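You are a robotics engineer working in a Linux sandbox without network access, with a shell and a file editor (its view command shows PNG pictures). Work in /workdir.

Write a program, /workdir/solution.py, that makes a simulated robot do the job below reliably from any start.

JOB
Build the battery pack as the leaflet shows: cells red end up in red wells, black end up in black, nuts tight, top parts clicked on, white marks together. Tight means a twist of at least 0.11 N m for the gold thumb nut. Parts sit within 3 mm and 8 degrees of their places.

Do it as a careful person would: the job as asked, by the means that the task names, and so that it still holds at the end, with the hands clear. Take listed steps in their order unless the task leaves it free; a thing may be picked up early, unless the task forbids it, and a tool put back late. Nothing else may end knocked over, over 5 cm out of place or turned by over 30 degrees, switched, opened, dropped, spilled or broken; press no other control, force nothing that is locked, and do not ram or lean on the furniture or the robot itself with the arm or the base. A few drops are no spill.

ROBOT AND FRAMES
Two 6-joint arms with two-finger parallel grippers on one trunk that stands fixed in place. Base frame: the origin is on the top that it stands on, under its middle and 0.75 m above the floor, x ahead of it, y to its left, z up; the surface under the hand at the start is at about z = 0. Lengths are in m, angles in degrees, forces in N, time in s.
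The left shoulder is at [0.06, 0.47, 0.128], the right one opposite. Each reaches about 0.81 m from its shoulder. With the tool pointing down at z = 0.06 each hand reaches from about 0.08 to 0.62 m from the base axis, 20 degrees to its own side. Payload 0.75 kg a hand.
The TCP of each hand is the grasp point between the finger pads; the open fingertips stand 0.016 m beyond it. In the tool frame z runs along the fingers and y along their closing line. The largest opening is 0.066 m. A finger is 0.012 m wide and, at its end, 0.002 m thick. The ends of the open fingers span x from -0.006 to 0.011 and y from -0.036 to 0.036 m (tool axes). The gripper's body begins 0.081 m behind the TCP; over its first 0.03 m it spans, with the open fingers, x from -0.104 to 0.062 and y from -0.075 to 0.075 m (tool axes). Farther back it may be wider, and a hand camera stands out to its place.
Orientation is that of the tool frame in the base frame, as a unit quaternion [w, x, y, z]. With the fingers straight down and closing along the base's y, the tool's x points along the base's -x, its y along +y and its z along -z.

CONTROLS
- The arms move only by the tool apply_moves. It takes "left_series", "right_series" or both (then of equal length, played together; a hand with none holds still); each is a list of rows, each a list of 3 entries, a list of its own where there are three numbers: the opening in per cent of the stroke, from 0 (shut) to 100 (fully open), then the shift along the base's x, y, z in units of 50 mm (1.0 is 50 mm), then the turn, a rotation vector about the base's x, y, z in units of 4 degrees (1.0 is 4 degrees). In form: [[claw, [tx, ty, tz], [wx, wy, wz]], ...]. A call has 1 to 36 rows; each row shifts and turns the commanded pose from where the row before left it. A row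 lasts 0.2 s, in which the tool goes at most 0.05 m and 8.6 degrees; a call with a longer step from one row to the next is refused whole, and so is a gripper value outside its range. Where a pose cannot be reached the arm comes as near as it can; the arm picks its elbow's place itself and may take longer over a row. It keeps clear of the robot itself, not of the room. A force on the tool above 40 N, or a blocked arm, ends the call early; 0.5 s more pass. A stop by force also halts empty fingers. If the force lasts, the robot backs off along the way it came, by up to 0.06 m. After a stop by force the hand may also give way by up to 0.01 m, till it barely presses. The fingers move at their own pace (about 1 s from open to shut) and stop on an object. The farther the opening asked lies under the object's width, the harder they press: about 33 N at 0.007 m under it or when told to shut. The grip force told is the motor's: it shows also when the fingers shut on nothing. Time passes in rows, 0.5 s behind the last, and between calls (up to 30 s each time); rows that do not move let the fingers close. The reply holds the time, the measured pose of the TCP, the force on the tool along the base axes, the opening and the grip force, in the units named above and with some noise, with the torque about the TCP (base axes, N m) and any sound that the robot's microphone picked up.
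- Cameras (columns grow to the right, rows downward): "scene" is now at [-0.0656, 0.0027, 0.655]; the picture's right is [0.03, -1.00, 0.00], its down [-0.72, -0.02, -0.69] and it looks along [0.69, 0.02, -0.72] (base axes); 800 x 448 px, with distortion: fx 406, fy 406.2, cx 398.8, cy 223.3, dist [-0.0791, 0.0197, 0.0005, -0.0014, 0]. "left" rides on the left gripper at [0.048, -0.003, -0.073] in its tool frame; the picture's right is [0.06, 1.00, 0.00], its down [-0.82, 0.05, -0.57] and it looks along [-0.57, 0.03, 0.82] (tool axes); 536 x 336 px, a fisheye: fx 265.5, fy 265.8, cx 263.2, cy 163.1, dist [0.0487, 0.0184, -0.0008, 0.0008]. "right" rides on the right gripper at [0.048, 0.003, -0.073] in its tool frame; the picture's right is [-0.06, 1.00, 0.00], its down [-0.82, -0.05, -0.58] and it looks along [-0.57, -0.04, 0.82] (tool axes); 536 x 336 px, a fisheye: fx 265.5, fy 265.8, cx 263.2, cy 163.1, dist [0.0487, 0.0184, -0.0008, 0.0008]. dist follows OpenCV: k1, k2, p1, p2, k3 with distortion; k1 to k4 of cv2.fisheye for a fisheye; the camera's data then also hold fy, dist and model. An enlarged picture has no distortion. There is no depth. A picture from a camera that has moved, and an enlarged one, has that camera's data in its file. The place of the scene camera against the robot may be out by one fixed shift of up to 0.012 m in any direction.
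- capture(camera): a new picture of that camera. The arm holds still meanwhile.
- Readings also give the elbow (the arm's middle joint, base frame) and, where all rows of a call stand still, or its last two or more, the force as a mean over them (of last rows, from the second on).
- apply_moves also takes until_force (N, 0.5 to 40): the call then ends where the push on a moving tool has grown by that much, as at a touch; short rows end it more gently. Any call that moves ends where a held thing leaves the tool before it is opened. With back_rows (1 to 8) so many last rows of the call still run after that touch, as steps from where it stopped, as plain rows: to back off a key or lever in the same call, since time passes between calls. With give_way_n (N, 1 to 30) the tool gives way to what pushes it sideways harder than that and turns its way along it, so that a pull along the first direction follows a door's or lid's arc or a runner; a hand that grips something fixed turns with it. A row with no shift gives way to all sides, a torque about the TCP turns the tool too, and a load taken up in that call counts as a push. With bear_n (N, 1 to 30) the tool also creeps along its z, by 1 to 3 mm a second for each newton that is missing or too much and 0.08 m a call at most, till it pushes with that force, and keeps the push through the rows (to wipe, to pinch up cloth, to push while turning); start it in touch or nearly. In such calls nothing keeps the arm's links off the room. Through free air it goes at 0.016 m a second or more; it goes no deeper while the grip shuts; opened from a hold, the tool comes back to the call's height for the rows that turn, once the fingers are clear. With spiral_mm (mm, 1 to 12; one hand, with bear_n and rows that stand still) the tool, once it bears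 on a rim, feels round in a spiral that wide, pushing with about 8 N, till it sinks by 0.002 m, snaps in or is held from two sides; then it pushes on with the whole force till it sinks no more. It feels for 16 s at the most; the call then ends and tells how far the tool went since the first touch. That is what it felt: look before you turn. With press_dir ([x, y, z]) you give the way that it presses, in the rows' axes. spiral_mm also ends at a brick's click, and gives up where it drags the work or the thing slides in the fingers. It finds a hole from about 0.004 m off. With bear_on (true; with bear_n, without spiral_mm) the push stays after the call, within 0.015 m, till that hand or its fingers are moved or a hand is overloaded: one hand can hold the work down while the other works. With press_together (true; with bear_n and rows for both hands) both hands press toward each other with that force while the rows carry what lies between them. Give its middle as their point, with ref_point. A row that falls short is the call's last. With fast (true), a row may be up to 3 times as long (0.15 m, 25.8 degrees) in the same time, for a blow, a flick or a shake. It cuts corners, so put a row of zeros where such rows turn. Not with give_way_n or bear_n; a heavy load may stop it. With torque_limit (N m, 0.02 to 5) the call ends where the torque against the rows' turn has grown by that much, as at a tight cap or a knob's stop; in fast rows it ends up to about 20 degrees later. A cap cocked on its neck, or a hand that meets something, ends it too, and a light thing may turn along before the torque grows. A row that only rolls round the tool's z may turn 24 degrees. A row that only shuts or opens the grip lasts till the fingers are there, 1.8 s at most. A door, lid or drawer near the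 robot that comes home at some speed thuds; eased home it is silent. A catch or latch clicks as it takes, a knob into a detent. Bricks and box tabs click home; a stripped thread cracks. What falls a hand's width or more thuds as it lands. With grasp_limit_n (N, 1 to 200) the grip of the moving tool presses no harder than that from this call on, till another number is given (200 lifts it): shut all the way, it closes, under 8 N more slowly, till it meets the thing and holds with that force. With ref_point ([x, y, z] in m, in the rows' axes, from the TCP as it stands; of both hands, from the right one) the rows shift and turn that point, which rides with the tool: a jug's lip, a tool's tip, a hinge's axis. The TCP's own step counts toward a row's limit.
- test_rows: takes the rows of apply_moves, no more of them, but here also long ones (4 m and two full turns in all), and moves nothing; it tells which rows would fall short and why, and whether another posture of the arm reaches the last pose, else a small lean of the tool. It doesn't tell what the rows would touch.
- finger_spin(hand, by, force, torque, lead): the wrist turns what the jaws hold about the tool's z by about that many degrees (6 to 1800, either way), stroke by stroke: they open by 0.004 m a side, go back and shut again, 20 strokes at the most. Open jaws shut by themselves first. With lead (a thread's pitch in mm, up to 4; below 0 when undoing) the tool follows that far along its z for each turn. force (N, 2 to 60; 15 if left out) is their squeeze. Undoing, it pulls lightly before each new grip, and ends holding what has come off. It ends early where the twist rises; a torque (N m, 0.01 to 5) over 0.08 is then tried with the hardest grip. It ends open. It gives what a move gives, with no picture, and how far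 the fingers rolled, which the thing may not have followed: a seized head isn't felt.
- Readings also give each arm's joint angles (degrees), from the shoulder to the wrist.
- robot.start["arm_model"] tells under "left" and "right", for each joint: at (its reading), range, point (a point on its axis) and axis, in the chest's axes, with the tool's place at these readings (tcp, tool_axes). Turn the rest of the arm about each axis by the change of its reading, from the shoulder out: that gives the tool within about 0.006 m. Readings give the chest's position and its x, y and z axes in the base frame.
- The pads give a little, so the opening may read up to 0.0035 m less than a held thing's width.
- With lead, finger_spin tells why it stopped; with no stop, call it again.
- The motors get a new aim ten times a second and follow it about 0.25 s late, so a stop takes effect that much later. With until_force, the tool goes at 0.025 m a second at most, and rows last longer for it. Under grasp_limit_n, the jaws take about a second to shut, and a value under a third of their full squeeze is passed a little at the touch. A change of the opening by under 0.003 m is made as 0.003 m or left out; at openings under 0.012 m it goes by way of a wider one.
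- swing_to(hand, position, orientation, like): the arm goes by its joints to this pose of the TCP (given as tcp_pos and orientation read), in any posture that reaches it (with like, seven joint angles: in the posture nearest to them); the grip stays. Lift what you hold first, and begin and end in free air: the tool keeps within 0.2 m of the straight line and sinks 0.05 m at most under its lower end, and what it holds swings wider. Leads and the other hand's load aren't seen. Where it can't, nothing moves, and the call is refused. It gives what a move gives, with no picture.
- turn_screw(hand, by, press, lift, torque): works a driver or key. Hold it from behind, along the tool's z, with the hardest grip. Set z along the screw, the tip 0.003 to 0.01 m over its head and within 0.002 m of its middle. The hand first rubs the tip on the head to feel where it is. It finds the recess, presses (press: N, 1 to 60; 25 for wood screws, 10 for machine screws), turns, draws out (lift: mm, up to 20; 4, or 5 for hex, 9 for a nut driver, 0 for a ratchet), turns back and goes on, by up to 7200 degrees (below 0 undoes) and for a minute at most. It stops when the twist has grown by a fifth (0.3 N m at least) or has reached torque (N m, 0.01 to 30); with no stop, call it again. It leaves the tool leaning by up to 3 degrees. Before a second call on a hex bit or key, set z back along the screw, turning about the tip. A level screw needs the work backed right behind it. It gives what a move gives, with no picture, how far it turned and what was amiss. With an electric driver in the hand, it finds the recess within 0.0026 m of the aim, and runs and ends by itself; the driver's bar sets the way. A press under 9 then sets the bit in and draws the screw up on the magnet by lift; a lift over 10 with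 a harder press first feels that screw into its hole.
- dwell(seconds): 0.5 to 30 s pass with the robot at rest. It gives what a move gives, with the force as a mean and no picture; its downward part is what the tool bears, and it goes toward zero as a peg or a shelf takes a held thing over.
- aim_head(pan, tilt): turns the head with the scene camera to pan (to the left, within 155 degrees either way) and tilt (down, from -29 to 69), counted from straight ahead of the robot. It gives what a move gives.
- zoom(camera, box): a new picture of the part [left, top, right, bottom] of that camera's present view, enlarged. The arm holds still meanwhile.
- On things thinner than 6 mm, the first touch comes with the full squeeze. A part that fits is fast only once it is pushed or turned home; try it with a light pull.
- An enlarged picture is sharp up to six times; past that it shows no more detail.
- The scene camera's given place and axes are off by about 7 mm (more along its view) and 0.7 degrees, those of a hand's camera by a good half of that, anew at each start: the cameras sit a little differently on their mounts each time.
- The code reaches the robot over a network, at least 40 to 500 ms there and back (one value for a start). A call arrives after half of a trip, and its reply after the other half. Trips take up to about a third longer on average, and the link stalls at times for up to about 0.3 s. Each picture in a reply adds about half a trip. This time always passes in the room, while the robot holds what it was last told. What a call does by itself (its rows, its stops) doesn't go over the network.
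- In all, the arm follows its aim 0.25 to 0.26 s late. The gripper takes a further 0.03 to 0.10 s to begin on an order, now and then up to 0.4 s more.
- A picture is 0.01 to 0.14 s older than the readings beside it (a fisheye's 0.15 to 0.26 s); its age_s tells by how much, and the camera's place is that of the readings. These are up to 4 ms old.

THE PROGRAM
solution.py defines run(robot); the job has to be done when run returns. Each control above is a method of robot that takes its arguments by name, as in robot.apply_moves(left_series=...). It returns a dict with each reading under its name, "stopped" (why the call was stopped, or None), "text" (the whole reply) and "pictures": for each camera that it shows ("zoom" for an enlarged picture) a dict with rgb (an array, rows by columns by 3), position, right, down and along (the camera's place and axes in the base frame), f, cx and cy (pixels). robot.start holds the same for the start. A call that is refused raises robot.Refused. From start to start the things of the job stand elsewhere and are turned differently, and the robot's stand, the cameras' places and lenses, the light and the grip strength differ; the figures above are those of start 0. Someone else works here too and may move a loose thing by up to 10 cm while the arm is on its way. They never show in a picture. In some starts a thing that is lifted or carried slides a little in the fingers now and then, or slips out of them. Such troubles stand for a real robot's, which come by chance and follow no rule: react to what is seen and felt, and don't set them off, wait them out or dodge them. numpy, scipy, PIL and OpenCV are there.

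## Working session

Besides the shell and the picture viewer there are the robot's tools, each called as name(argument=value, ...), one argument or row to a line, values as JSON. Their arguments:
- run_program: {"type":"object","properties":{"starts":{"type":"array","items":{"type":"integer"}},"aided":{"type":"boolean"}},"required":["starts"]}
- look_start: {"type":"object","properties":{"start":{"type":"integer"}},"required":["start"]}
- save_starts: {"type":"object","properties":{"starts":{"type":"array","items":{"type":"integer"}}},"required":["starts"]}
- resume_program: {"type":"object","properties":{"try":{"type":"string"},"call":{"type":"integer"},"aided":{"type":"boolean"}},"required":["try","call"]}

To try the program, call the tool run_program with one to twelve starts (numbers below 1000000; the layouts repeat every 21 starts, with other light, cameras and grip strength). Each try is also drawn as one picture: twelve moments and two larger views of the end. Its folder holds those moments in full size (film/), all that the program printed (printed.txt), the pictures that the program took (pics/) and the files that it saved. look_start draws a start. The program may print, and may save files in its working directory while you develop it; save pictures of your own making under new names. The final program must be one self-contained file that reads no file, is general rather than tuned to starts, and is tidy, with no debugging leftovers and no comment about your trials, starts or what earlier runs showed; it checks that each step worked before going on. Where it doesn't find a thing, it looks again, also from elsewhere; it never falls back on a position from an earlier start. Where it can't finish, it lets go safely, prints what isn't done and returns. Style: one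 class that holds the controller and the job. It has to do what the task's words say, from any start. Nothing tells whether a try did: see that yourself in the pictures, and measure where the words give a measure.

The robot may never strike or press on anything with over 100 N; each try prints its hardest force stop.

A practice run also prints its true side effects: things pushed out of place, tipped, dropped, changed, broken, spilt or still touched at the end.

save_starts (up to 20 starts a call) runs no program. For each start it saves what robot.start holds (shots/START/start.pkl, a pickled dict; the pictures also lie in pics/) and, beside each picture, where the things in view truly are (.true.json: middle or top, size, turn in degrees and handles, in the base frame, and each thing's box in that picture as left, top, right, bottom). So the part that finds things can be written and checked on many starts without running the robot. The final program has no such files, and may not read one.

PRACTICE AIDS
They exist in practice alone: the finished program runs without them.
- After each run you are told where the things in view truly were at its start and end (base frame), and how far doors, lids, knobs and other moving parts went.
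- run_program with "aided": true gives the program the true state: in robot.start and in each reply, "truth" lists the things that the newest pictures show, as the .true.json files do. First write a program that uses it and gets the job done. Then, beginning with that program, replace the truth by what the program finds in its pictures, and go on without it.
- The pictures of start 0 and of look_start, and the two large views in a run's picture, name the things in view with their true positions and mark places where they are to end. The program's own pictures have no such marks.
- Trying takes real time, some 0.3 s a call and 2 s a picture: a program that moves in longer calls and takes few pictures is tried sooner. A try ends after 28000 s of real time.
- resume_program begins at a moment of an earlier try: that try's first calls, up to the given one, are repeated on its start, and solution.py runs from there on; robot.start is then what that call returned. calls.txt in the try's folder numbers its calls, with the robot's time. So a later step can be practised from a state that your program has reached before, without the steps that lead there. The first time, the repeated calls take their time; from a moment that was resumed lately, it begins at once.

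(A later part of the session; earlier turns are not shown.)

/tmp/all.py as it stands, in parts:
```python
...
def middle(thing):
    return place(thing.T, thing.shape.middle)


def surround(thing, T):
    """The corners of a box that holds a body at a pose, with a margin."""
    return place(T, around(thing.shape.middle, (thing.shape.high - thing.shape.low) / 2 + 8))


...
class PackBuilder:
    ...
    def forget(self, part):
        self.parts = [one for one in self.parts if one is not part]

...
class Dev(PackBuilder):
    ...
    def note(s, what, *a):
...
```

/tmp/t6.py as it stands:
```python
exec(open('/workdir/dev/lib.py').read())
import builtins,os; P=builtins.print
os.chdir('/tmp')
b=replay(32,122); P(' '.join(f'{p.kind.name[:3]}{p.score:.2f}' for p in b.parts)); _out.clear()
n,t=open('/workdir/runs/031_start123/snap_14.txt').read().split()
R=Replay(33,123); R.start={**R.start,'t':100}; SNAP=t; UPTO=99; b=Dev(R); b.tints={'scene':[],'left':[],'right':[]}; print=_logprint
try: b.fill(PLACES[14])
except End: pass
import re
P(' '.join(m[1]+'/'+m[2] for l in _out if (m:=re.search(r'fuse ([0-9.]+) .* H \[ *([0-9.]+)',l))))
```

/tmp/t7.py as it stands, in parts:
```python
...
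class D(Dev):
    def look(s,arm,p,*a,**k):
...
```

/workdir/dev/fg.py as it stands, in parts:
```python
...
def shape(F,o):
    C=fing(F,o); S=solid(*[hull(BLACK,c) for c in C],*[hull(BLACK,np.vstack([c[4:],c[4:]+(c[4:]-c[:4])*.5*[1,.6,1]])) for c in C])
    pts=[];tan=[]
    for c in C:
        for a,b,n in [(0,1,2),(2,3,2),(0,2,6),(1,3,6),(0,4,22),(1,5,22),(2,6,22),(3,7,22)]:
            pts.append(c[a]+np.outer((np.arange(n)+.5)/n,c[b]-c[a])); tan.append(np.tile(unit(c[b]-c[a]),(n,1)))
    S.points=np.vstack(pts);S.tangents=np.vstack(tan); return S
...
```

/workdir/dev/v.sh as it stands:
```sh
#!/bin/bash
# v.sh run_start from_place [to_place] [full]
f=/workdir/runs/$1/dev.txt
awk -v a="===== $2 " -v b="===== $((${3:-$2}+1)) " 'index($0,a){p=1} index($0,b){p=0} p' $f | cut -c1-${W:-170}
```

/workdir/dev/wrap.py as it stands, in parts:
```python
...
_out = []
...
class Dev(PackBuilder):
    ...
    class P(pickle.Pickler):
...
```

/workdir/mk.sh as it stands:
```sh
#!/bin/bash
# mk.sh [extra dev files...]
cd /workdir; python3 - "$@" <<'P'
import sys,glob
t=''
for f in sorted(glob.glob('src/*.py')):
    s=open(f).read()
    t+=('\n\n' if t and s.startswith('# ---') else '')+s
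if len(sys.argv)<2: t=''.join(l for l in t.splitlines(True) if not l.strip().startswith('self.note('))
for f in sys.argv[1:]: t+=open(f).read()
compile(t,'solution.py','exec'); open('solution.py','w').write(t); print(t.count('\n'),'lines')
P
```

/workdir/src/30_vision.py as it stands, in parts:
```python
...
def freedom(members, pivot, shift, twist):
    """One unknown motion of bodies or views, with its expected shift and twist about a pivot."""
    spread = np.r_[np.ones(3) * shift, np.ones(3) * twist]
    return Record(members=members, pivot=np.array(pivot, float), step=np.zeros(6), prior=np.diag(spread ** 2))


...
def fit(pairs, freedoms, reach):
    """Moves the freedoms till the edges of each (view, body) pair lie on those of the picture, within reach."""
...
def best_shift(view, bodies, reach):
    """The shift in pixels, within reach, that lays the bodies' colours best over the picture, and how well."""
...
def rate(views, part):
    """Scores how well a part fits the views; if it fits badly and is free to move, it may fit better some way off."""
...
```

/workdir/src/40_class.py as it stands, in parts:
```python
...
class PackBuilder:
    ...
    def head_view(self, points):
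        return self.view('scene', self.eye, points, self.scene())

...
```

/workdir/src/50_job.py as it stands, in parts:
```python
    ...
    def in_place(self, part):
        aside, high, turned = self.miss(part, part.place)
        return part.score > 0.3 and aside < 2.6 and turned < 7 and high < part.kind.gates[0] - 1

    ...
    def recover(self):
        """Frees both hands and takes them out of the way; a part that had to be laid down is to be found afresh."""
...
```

```bash
cd /workdir; python3 - <<'E'
import cv2,numpy as np
a=[cv2.imread(f'v/c{i}.png') for i in (0,1)]
h=max(x.shape[0] for x in a)
cv2.imwrite('v/a.png',np.hstack([np.pad(x,((0,h-x.shape[0]),(0,0),(0,0))) for x in a]))
E
W=200 dev/v.sh 031_start123 14 | tail -60 | cut -c1-200
```

```text
1259   look l [-0.   -0.04  0.06 -0.05 -0.08  0.03] fuse 0.66 [0.24, -0.01, 0.13, -0.31, -0.44, -0.08] H [ 0.86 20.  ] [0.03 0.01 0.04]
1271   look l [ 0.05  0.13  0.04 -0.01 -0.03  0.05] fuse 0.61 [0.59, 4.89, -0.48, 0.34, 5.0, -1.08] H [0. 0.] [0. 0. 0.]
1279   look l [-0.5  -0.42  0.42 -0.07  0.13  0.02] fuse 0.73 [0.17, -0.59, 1.2, 1.73, 2.84, -1.48] H [0. 0.] [0. 0. 0.]
1282  tiles H [  0.74 190.  ] cel*:0.83/10 cel*:0.67/10 cel*:0.00/0 spa*:0.26/195 lin*:0.18/32 lin*:0.27/24 fus:0.70/59 mod*:0.57/82 cel*:0.36/12 cel*:0.00/0 cel*:0.00/0 nut*:0.66/33 cov*:0.58/192 lin
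1282 plan 10.6 [('left', 24, 28, [-14, 18, 111, 2, 75, 2]), ('left', 65, 28, [-67, 29, 90, 77, 60, -110])]
1286   look l [ 0.15  0.28 -0.38  0.01  0.06  0.01] fuse 0.68 [0.12, 0.45, -0.68, -0.33, -0.13, 0.17] H [0. 0.] [0. 0. 0.]
1290   look l [ 0.01  0.2  -0.11 -0.01  0.03 -0.01] fuse 0.71 [-0.02, -0.05, 0.06, 0.04, -0.13, -0.09] H [0. 0.] [0. 0. 0.]
1305   look l [ 0.71  0.63  0.4   0.18  0.39 -0.09] fuse 0.7 [-0.33, 0.08, 0.84, -3.45, -3.34, -0.3] H [  0.73 133.  ] [-0.17 -0.15 -0.01]
1310   look l [-0.51 -0.01 -0.23  0.07 -0.14 -0.12] fuse 0.75 [0.12, 0.0, -0.2, -0.34, -0.14, -0.14] H [  0.55 281.  ] [-0.09  0.11 -0.03]
1310     looked [-0.79 -0.42 15.43] [-0.03 -0.03  0.09] F [6.2, -13.2, -3.6] open 28.9
1313     feel [0.26 0.02 8.  ] [-0.46  0.78 -0.74] F [5.8, -14.3, -1.1] open 28.9
1316   look l [ 0.3   0.16  0.21  0.1  -0.08 -0.02] fuse 0.55 [0.02, -0.05, 0.35, -0.8, -0.8, -0.68] H [  0.61 269.  ] [-0.01 -0.05 -0.12]
1316     looked [0.87 0.16 8.03] [-0.6   0.02  0.37] F [7.2, -14.3, -2.1] open 28.9
1318     bear [ 0.73  0.44  0.19  0.28 -0.27 -0.73] [0.77, -2.58, 11.72]
1319     bear [ 0.81 -0.44  1.09 -0.53  0.04 -0.68] [6.22, -12.45, 6.77]
1320     bear [ 1.66  0.99  0.98  0.4  -0.14 -0.57] [-3.16, 8.75, 10.14]
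1321     bear [-0.59  1.26  0.99 -0.25  0.02 -0.17] [1.53, -8.01, 8.89]
1322     bear [ 0.43  0.32  0.94 -0.2   0.   -0.59] [-2.69, 4.19, 21.02]
1323     bear [ 0.32 -0.98  1.   -0.14  0.   -0.69] [4.3, -9.46, 15.05]
1324     bear [ 0.7   1.35  0.96  0.31 -0.03 -0.88] [-3.84, 9.89, 18.99]
1325     bear [-1.49  1.45  0.91 -0.57  0.29 -0.08] [0.72, -6.71, 17.74]
1326     bear [-3.12  0.59 -7.09 -0.72  1.14 -0.13] [-3.65, 6.71, 24.0]
1327 SOUND ['heard: snap']
1327     bear [-2.83 -0.05 -0.91 -0.88  0.61 -0.61] [-3.52, -1.95, 38.86]
1328     pushed [-3.03 -0.88 -4.28] [-0.47  0.08 -0.48] F [-6.3, 9.8, 10.3] open 28.1
1333   look l [-0.25  0.13 -0.07 -0.   -0.12  0.  ] fuse 0.11 [-0.15, 0.18, -0.27, 0.05, -0.04, -0.16] H [  0.57 292.  ] [-0.14  0.14 -0.14]
1333   miss [ 0.1  -0.34  0.1 ] holder [-1.28  1.07  0.12]
1336   miss [ 0.1  -0.14  0.28] holder [-1.28  1.07  0.12]
1339  tiles H [  0.74 194.  ] cel*:0.62/11 cel*:0.62/11 cel*:0.00/0 spa*:0.28/192 lin*:0.24/32 lin*:0.16/23 mod*:0.62/82 cel*:0.33/13 cel*:0.00/0 cel*:0.00/0 nut*:0.59/30 cov*:0.65/213 lin*:0.08/24 nu
1342  tiles H [  0.74 201.  ] cel*:0.69/11 cel*:0.64/12 cel*:0.00/0 spa*:0.25/198 lin*:0.20/33 lin*:0.16/23 mod*:0.63/81 cel*:0.36/12 cel*:0.00/0 cel*:0.00/0 nut*:0.61/29 cov*:0.63/209 lin*:0.07/25 nu
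1343   guess [((0.16), [1.64, -1.35, 2.71]), ((0.06), [0.58, 4.42, 1.02]), ((0.04), [0.62, 10.39, 2.25])]
1369  tiles H [  0.76 201.  ] cel*:0.69/11 cel*:0.71/12 cel*:0.00/0 spa*:0.24/198 lin*:0.17/33 lin*:0.16/23 mod*:0.65/81 cel*:0.36/12 cel*:0.00/0 cel*:0.00/0 nut*:0.61/29 cov*:0.62/210 lin*:0.07/25 nu
1373  tiles H [  0.76 202.  ] cel*:0.69/11 cel*:0.71/12 cel*:0.00/0 spa*:0.24/198 lin*:0.23/33 lin*:0.20/23 mod*:0.63/81 cel*:0.43/12 cel*:0.00/0 cel*:0.00/0 nut*:0.61/29 cov*:0.61/209 lin*:0.07/25 nu
1374   guess [((0.13), [1.64, -1.36, 2.76]), ((0.06), [0.79, 4.4, 0.75]), ((0.03), [0.62, 10.39, 2.18])]
1400  tiles H [  0.76 202.  ] cel*:0.69/11 cel*:0.64/12 cel*:0.00/0 spa*:0.23/198 lin*:0.20/33 lin*:0.12/23 mod*:0.65/81 cel*:0.36/12 cel*:0.00/0 cel*:0.00/0 nut*:0.61/29 cov*:0.63/210 lin*:0.07/25 nu
1404  tiles H [  0.74 201.  ] cel*:0.69/11 cel*:0.71/12 cel*:0.00/0 spa*:0.23/198 lin*:0.14/33 lin*:0.20/23 mod*:0.64/81 cel*:0.43/12 cel*:0.00/0 cel*:0.00/0 nut*:0.61/29 cov*:0.63/208 lin*:0.07/25 nu
1405   guess [((0.13), [1.61, -1.38, 2.62]), ((0.05), [0.63, 4.41, 1.78]), ((0.03), [0.61, 10.39, 2.18])]
1431  tiles H [  0.75 201.  ] cel*:0.69/11 cel*:0.71/12 cel*:0.00/0 spa*:0.24/198 lin*:0.26/33 lin*:0.12/23 mod*:0.64/81 cel*:0.43/12 cel*:0.00/0 cel*:0.00/0 nut*:0.61/29 cov*:0.64/210 lin*:0.07/25 nu
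1435  tiles H [  0.76 201.  ] cel*:0.69/11 cel*:0.71/12 cel*:0.00/0 spa*:0.23/198 lin*:0.20/33 lin*:0.16/23 mod*:0.64/81 cel*:0.43/12 cel*:0.00/0 cel*:0.00/0 nut*:0.61/29 cov*:0.63/209 lin*:0.07/25 nu
1436   guess [((0.15), [1.52, -1.34, 2.82]), ((0.07), [0.63, 4.39, 1.29]), ((0.02), [0.55, 10.39, 1.85])]
1462  tiles H [  0.76 201.  ] cel*:0.69/11 cel*:0.71/12 cel*:0.00/0 spa*:0.24/198 lin*:0.23/33 lin*:0.16/23 mod*:0.65/81 cel*:0.43/12 cel*:0.00/0 cel*:0.00/0 nut*:0.61/29 cov*:0.62/210 lin*:0.07/25 nu
1466  tiles H [  0.76 202.  ] cel*:0.69/11 cel*:0.71/12 cel*:0.00/0 spa*:0.23/198 lin*:0.20/33 lin*:0.16/23 mod*:0.63/81 cel*:0.43/12 cel*:0.00/0 cel*:0.00/0 nut*:0.61/29 cov*:0.64/208 lin*:0.07/25 nu
1467   guess [((0.14), [1.53, -1.35, 2.74]), ((0.05), [0.62, 4.41, 1.58]), ((0.02), [0.56, 10.4, 1.87])]
1493  tiles H [  0.74 202.  ] cel*:0.69/11 cel*:0.71/12 cel*:0.00/0 spa*:0.24/198 lin*:0.17/33 lin*:0.16/23 mod*:0.65/81 cel*:0.36/12 cel*:0.00/0 cel*:0.00/0 nut*:0.61/29 cov*:0.63/209 lin*:0.07/25 nu
1497  tiles H [  0.75 202.  ] cel*:0.69/11 cel*:0.71/12 cel*:0.00/0 spa*:0.24/198 lin*:0.20/33 lin*:0.20/23 mod*:0.65/81 cel*:0.43/12 cel*:0.00/0 cel*:0.00/0 nut*:0.61/29 cov*:0.63/211 lin*:0.07/25 nu
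1498   guess [((0.13), [1.6, -1.38, 2.61]), ((0.07), [0.62, 4.42, 1.79]), ((0.03), [0.62, 10.39, 2.19])]
1524  tiles H [  0.74 201.  ] cel*:0.69/11 cel*:0.71/12 cel*:0.00/0 spa*:0.23/198 lin*:0.23/33 lin*:0.16/23 mod*:0.64/81 cel*:0.36/12 cel*:0.00/0 cel*:0.00/0 nut*:0.61/29 cov*:0.63/209 lin*:0.07/25 nu
1528  tiles H [  0.74 202.  ] cel*:0.69/11 cel*:0.57/12 cel*:0.00/0 spa*:0.24/198 lin*:0.20/33 lin*:0.16/23 mod*:0.65/81 cel*:0.43/12 cel*:0.00/0 cel*:0.00/0 nut*:0.61/29 cov*:0.63/210 lin*:0.07/25 nu
1529   guess [((0.17), [1.45, -1.25, 3.54]), ((0.06), [0.59, 4.41, 0.98]), ((0.04), [0.64, 10.38, 2.59])]
1555  tiles H [  0.74 201.  ] cel*:0.69/11 cel*:0.64/12 cel*:0.00/0 spa*:0.23/198 lin*:0.17/33 lin*:0.16/23 mod*:0.64/81 cel*:0.36/12 cel*:0.00/0 cel*:0.00/0 nut*:0.61/29 cov*:0.62/209 lin*:0.07/25 nu
1559  tiles H [  0.77 201.  ] cel*:0.69/11 cel*:0.71/12 cel*:0.00/0 spa*:0.23/198 lin*:0.20/33 lin*:0.20/23 mod*:0.64/81 cel*:0.43/12 cel*:0.00/0 cel*:0.00/0 nut*:0.61/29 cov*:0.62/208 lin*:0.07/25 nu
1560   guess [((0.2), [1.33, -1.23, 3.63]), ((0.05), [0.57, 4.44, 1.5]), ((0.03), [0.61, 10.39, 2.09])]
1586  tiles H [  0.75 201.  ] cel*:0.69/11 cel*:0.64/12 cel*:0.00/0 spa*:0.23/198 lin*:0.23/33 lin*:0.16/23 mod*:0.65/81 cel*:0.36/12 cel*:0.00/0 cel*:0.00/0 nut*:0.61/29 cov*:0.63/209 lin*:0.07/25 nu
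1590  tiles H [  0.75 201.  ] cel*:0.69/11 cel*:0.64/12 cel*:0.00/0 spa*:0.23/198 lin*:0.20/33 lin*:0.16/23 mod*:0.65/81 cel*:0.43/12 cel*:0.00/0 cel*:0.00/0 nut*:0.61/29 cov*:0.64/209 lin*:0.07/25 nu
1591   guess [((0.18), [1.67, -1.37, 2.78]), ((0.06), [0.8, 4.4, 0.76]), ((0.05), [0.64, 10.36, 1.48])]
1617  tiles H [  0.76 201.  ] cel*:0.69/11 cel*:0.71/12 cel*:0.00/0 spa*:0.23/198 lin*:0.20/33 lin*:0.16/23 mod*:0.65/81 cel*:0.36/12 cel*:0.00/0 cel*:0.00/0 nut*:0.61/29 cov*:0.62/210 lin*:0.07/25 nu
1621  tiles H [  0.73 201.  ] cel*:0.69/11 cel*:0.71/12 cel*:0.00/0 spa*:0.24/198 lin*:0.17/33 lin*:0.16/23 mod*:0.64/81 cel*:0.43/12 cel*:0.00/0 cel*:0.00/0 nut*:0.61/29 cov*:0.62/208 lin*:0.07/25 nu
1622   guess [((0.14), [1.66, -1.38, 2.73]), ((0.08), [0.76, 4.4, 0.68]), ((0.03), [0.6, 10.38, 1.91])]
Not done: the fuse, the dust cap.
calls 1647 cpu 252
```

View /workdir/v/a.png

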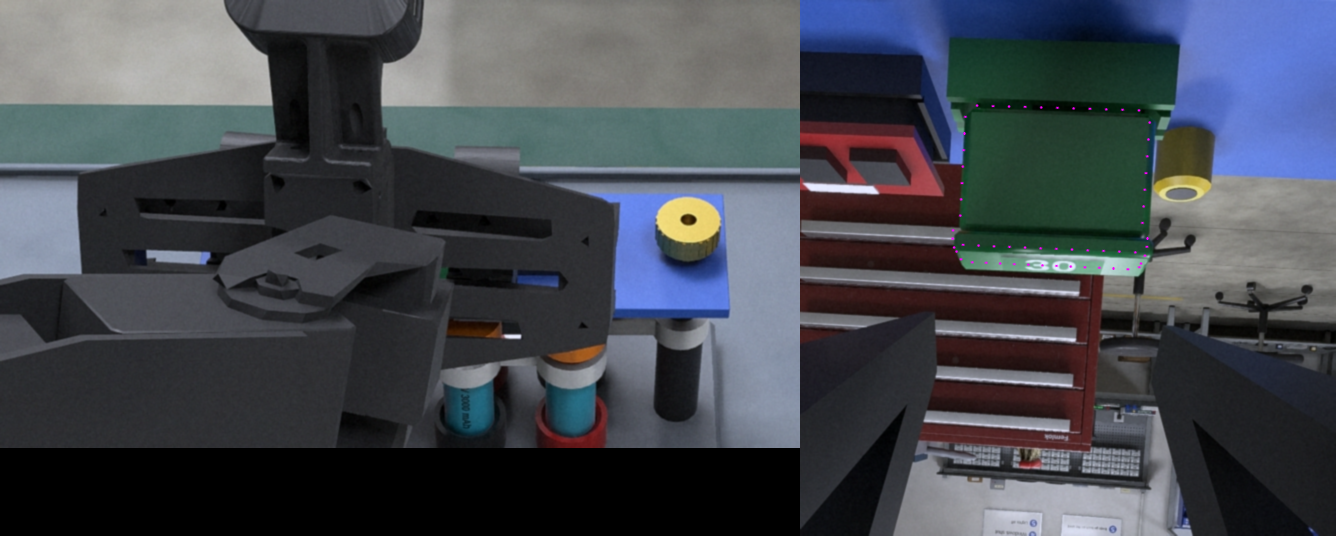

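```bash
cd /workdir; cp -r src /tmp/src_bak9; python3 - <<'E'
import sys; sys.path.append('/workdir/dev'); from ed import sub
sub('50_job','''        left, doubt, part.fast = part.T, 0.35 if locked else 1, locked
        _, hand = self.look(arm, part, doubt * np.array([0.8, 0.8, 1.2]), 1.3 * doubt)
        self.note('miss', part, part.place)
        if locked and part.score > 0.15:
            return
        if not self.in_place(part):
            self.recover()
            part.T, views = left, [hand, self.head_view(surround(part, left))]
            fit([(view, part) for view in views], [freedom([part], middle(part), 0.8 * doubt, 1.3 * doubt)], 3)
            rate(views, part)
            self.note('miss', part, part.place)
        if part.score < 0.25:
''','''        left, doubt, part.fast = part.T, 0.35 if locked else 1, locked
        views = self.look(arm, part, doubt * np.array([0.8, 0.8, 1.2]), 1.3)
        self.note('miss', part, part.place)
        if not (part.score > 0.15 if locked else self.in_place(part)):
            self.recover()
            part.T, views = left, [views[1], self.head_view(surround(part, left))]
            fit([(view, part) for view in views], [freedom([part], middle(part), 0.8 * doubt, 1.3)], 3)
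            rate(views, part)
            self.note('miss', part, part.place)
        if locked and (part.score > 0.1 or any(best_shift(view, [part], 4)[1] > 0.35 for view in views)):
            return
        if part.score < 0.25:
''')
sub('45_handling','''        if not found:
            raise RuntimeError('no way was found to bring a part to its place')
''','''        if not found:
            for part in parts:
                self.forget(part)
            raise RuntimeError('no way was found to bring a part to its place')
''')
E
grep -n "miss" src/50_job.py | head -20; sed -n '/def confirm/,/def bring/p' src/50_job.py
```

```text
16:    def miss(self, part, target):
25:        aside, high, turned = self.miss(part, part.place)
35:        self.note('miss', part, part.place)
41:            self.note('miss', part, part.place)
49:            part.fast = self.miss(part, part.place)[1] < 1.6
72:        if part.place and not part.fast and self.miss(part, target)[1] > 3.5:
    def confirm(self, arm, part, locked):
        """Looks whether a part that was let go is in its place; locked tells that it has clicked or turned tight.

        If it does not seem to be in its place, the head camera has another look with the arms out of its way.
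        """
        left, doubt, part.fast = part.T, 0.35 if locked else 1, locked
        views = self.look(arm, part, doubt * np.array([0.8, 0.8, 1.2]), 1.3)
        self.note('miss', part, part.place)
        if not (part.score > 0.15 if locked else self.in_place(part)):
            self.recover()
            part.T, views = left, [views[1], self.head_view(surround(part, left))]
            fit([(view, part) for view in views], [freedom([part], middle(part), 0.8 * doubt, 1.3)], 3)
            rate(views, part)
            self.note('miss', part, part.place)
        if locked and (part.score > 0.1 or any(best_shift(view, [part], 4)[1] > 0.35 for view in views)):
            return
        if part.score < 0.25:
            self.forget(part)
        elif not self.in_place(part):
            part.place, part.fast = None, False
        elif not (part.place.on or part.kind is NUT):
            part.fast = self.miss(part, part.place)[1] < 1.6

    def bring(self, target):
```

```bash
cd /workdir; export OMP_NUM_THREADS=1 OPENBLAS_NUM_THREADS=1; python3 -m pyflakes --version 2>/dev/null; ./mk.sh; awk 'length>120' solution.py | wc -l; ./mk.sh dev/wrap.py; cat >> /tmp/t6.py <<'E'
P('\n'.join(l[:160] for l in _out[-6:]))
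E
python3 /tmp/t6.py; df -h /workdir | tail -1
```

```text
2087 lines
0
2206 lines
cel0.89 cel0.89 cel0.88 cel0.85 spa0.64 lin0.72 lin0.74 mod0.75 cel0.80 cel0.88 nut0.87 cov0.66 lin0.93 fus0.85 nut0.72 cap0.93
0.71/0.83 0.73/0.86 0.61/0. 0.76/0. 0.69/0. 0.7/0. 0.65/0.73
1277  tiles H [  0.76 191.  ] cel*:0.83/10 cel*:0.58/10 cel*:0.00/0 spa*:0.26/196 lin*:0.18/32 lin*:0.27/24 fus:0.71/61 mod*:0.61/82 cel*:0.43/12 cel*:0.00/0 ce
1277 plan 10.7 [('left', 24, 28, [-13, 18, 111, 2, 75, 1]), ('left', 65, 28, [-67, 29, 90, 77, 60, -110])]
1281   look l [ 0.29  0.35 -0.47  0.05  0.07 -0.  ] fuse 0.69 [0.18, 0.43, -0.69, -0.36, 0.06, 0.29] H [0. 0.] [0. 0. 0.]
1285   look l [ 0.03 -0.03 -0.04 -0.04  0.06  0.04] fuse 0.7 [0.01, 0.05, 0.03, -0.11, -0.05, -0.15] H [0. 0.] [0. 0. 0.]
1297   look l [ 0.52  0.26  0.56  0.09  0.38 -0.08] fuse 0.65 [-0.26, 0.03, 0.91, -2.85, -4.43, -0.82] H [  0.73 148.  ] [-0.1  -0.08 -0.04]
diverged at 54 dwell apply_moves
/dev/vda        252G  2.3G   79G   3% /
```

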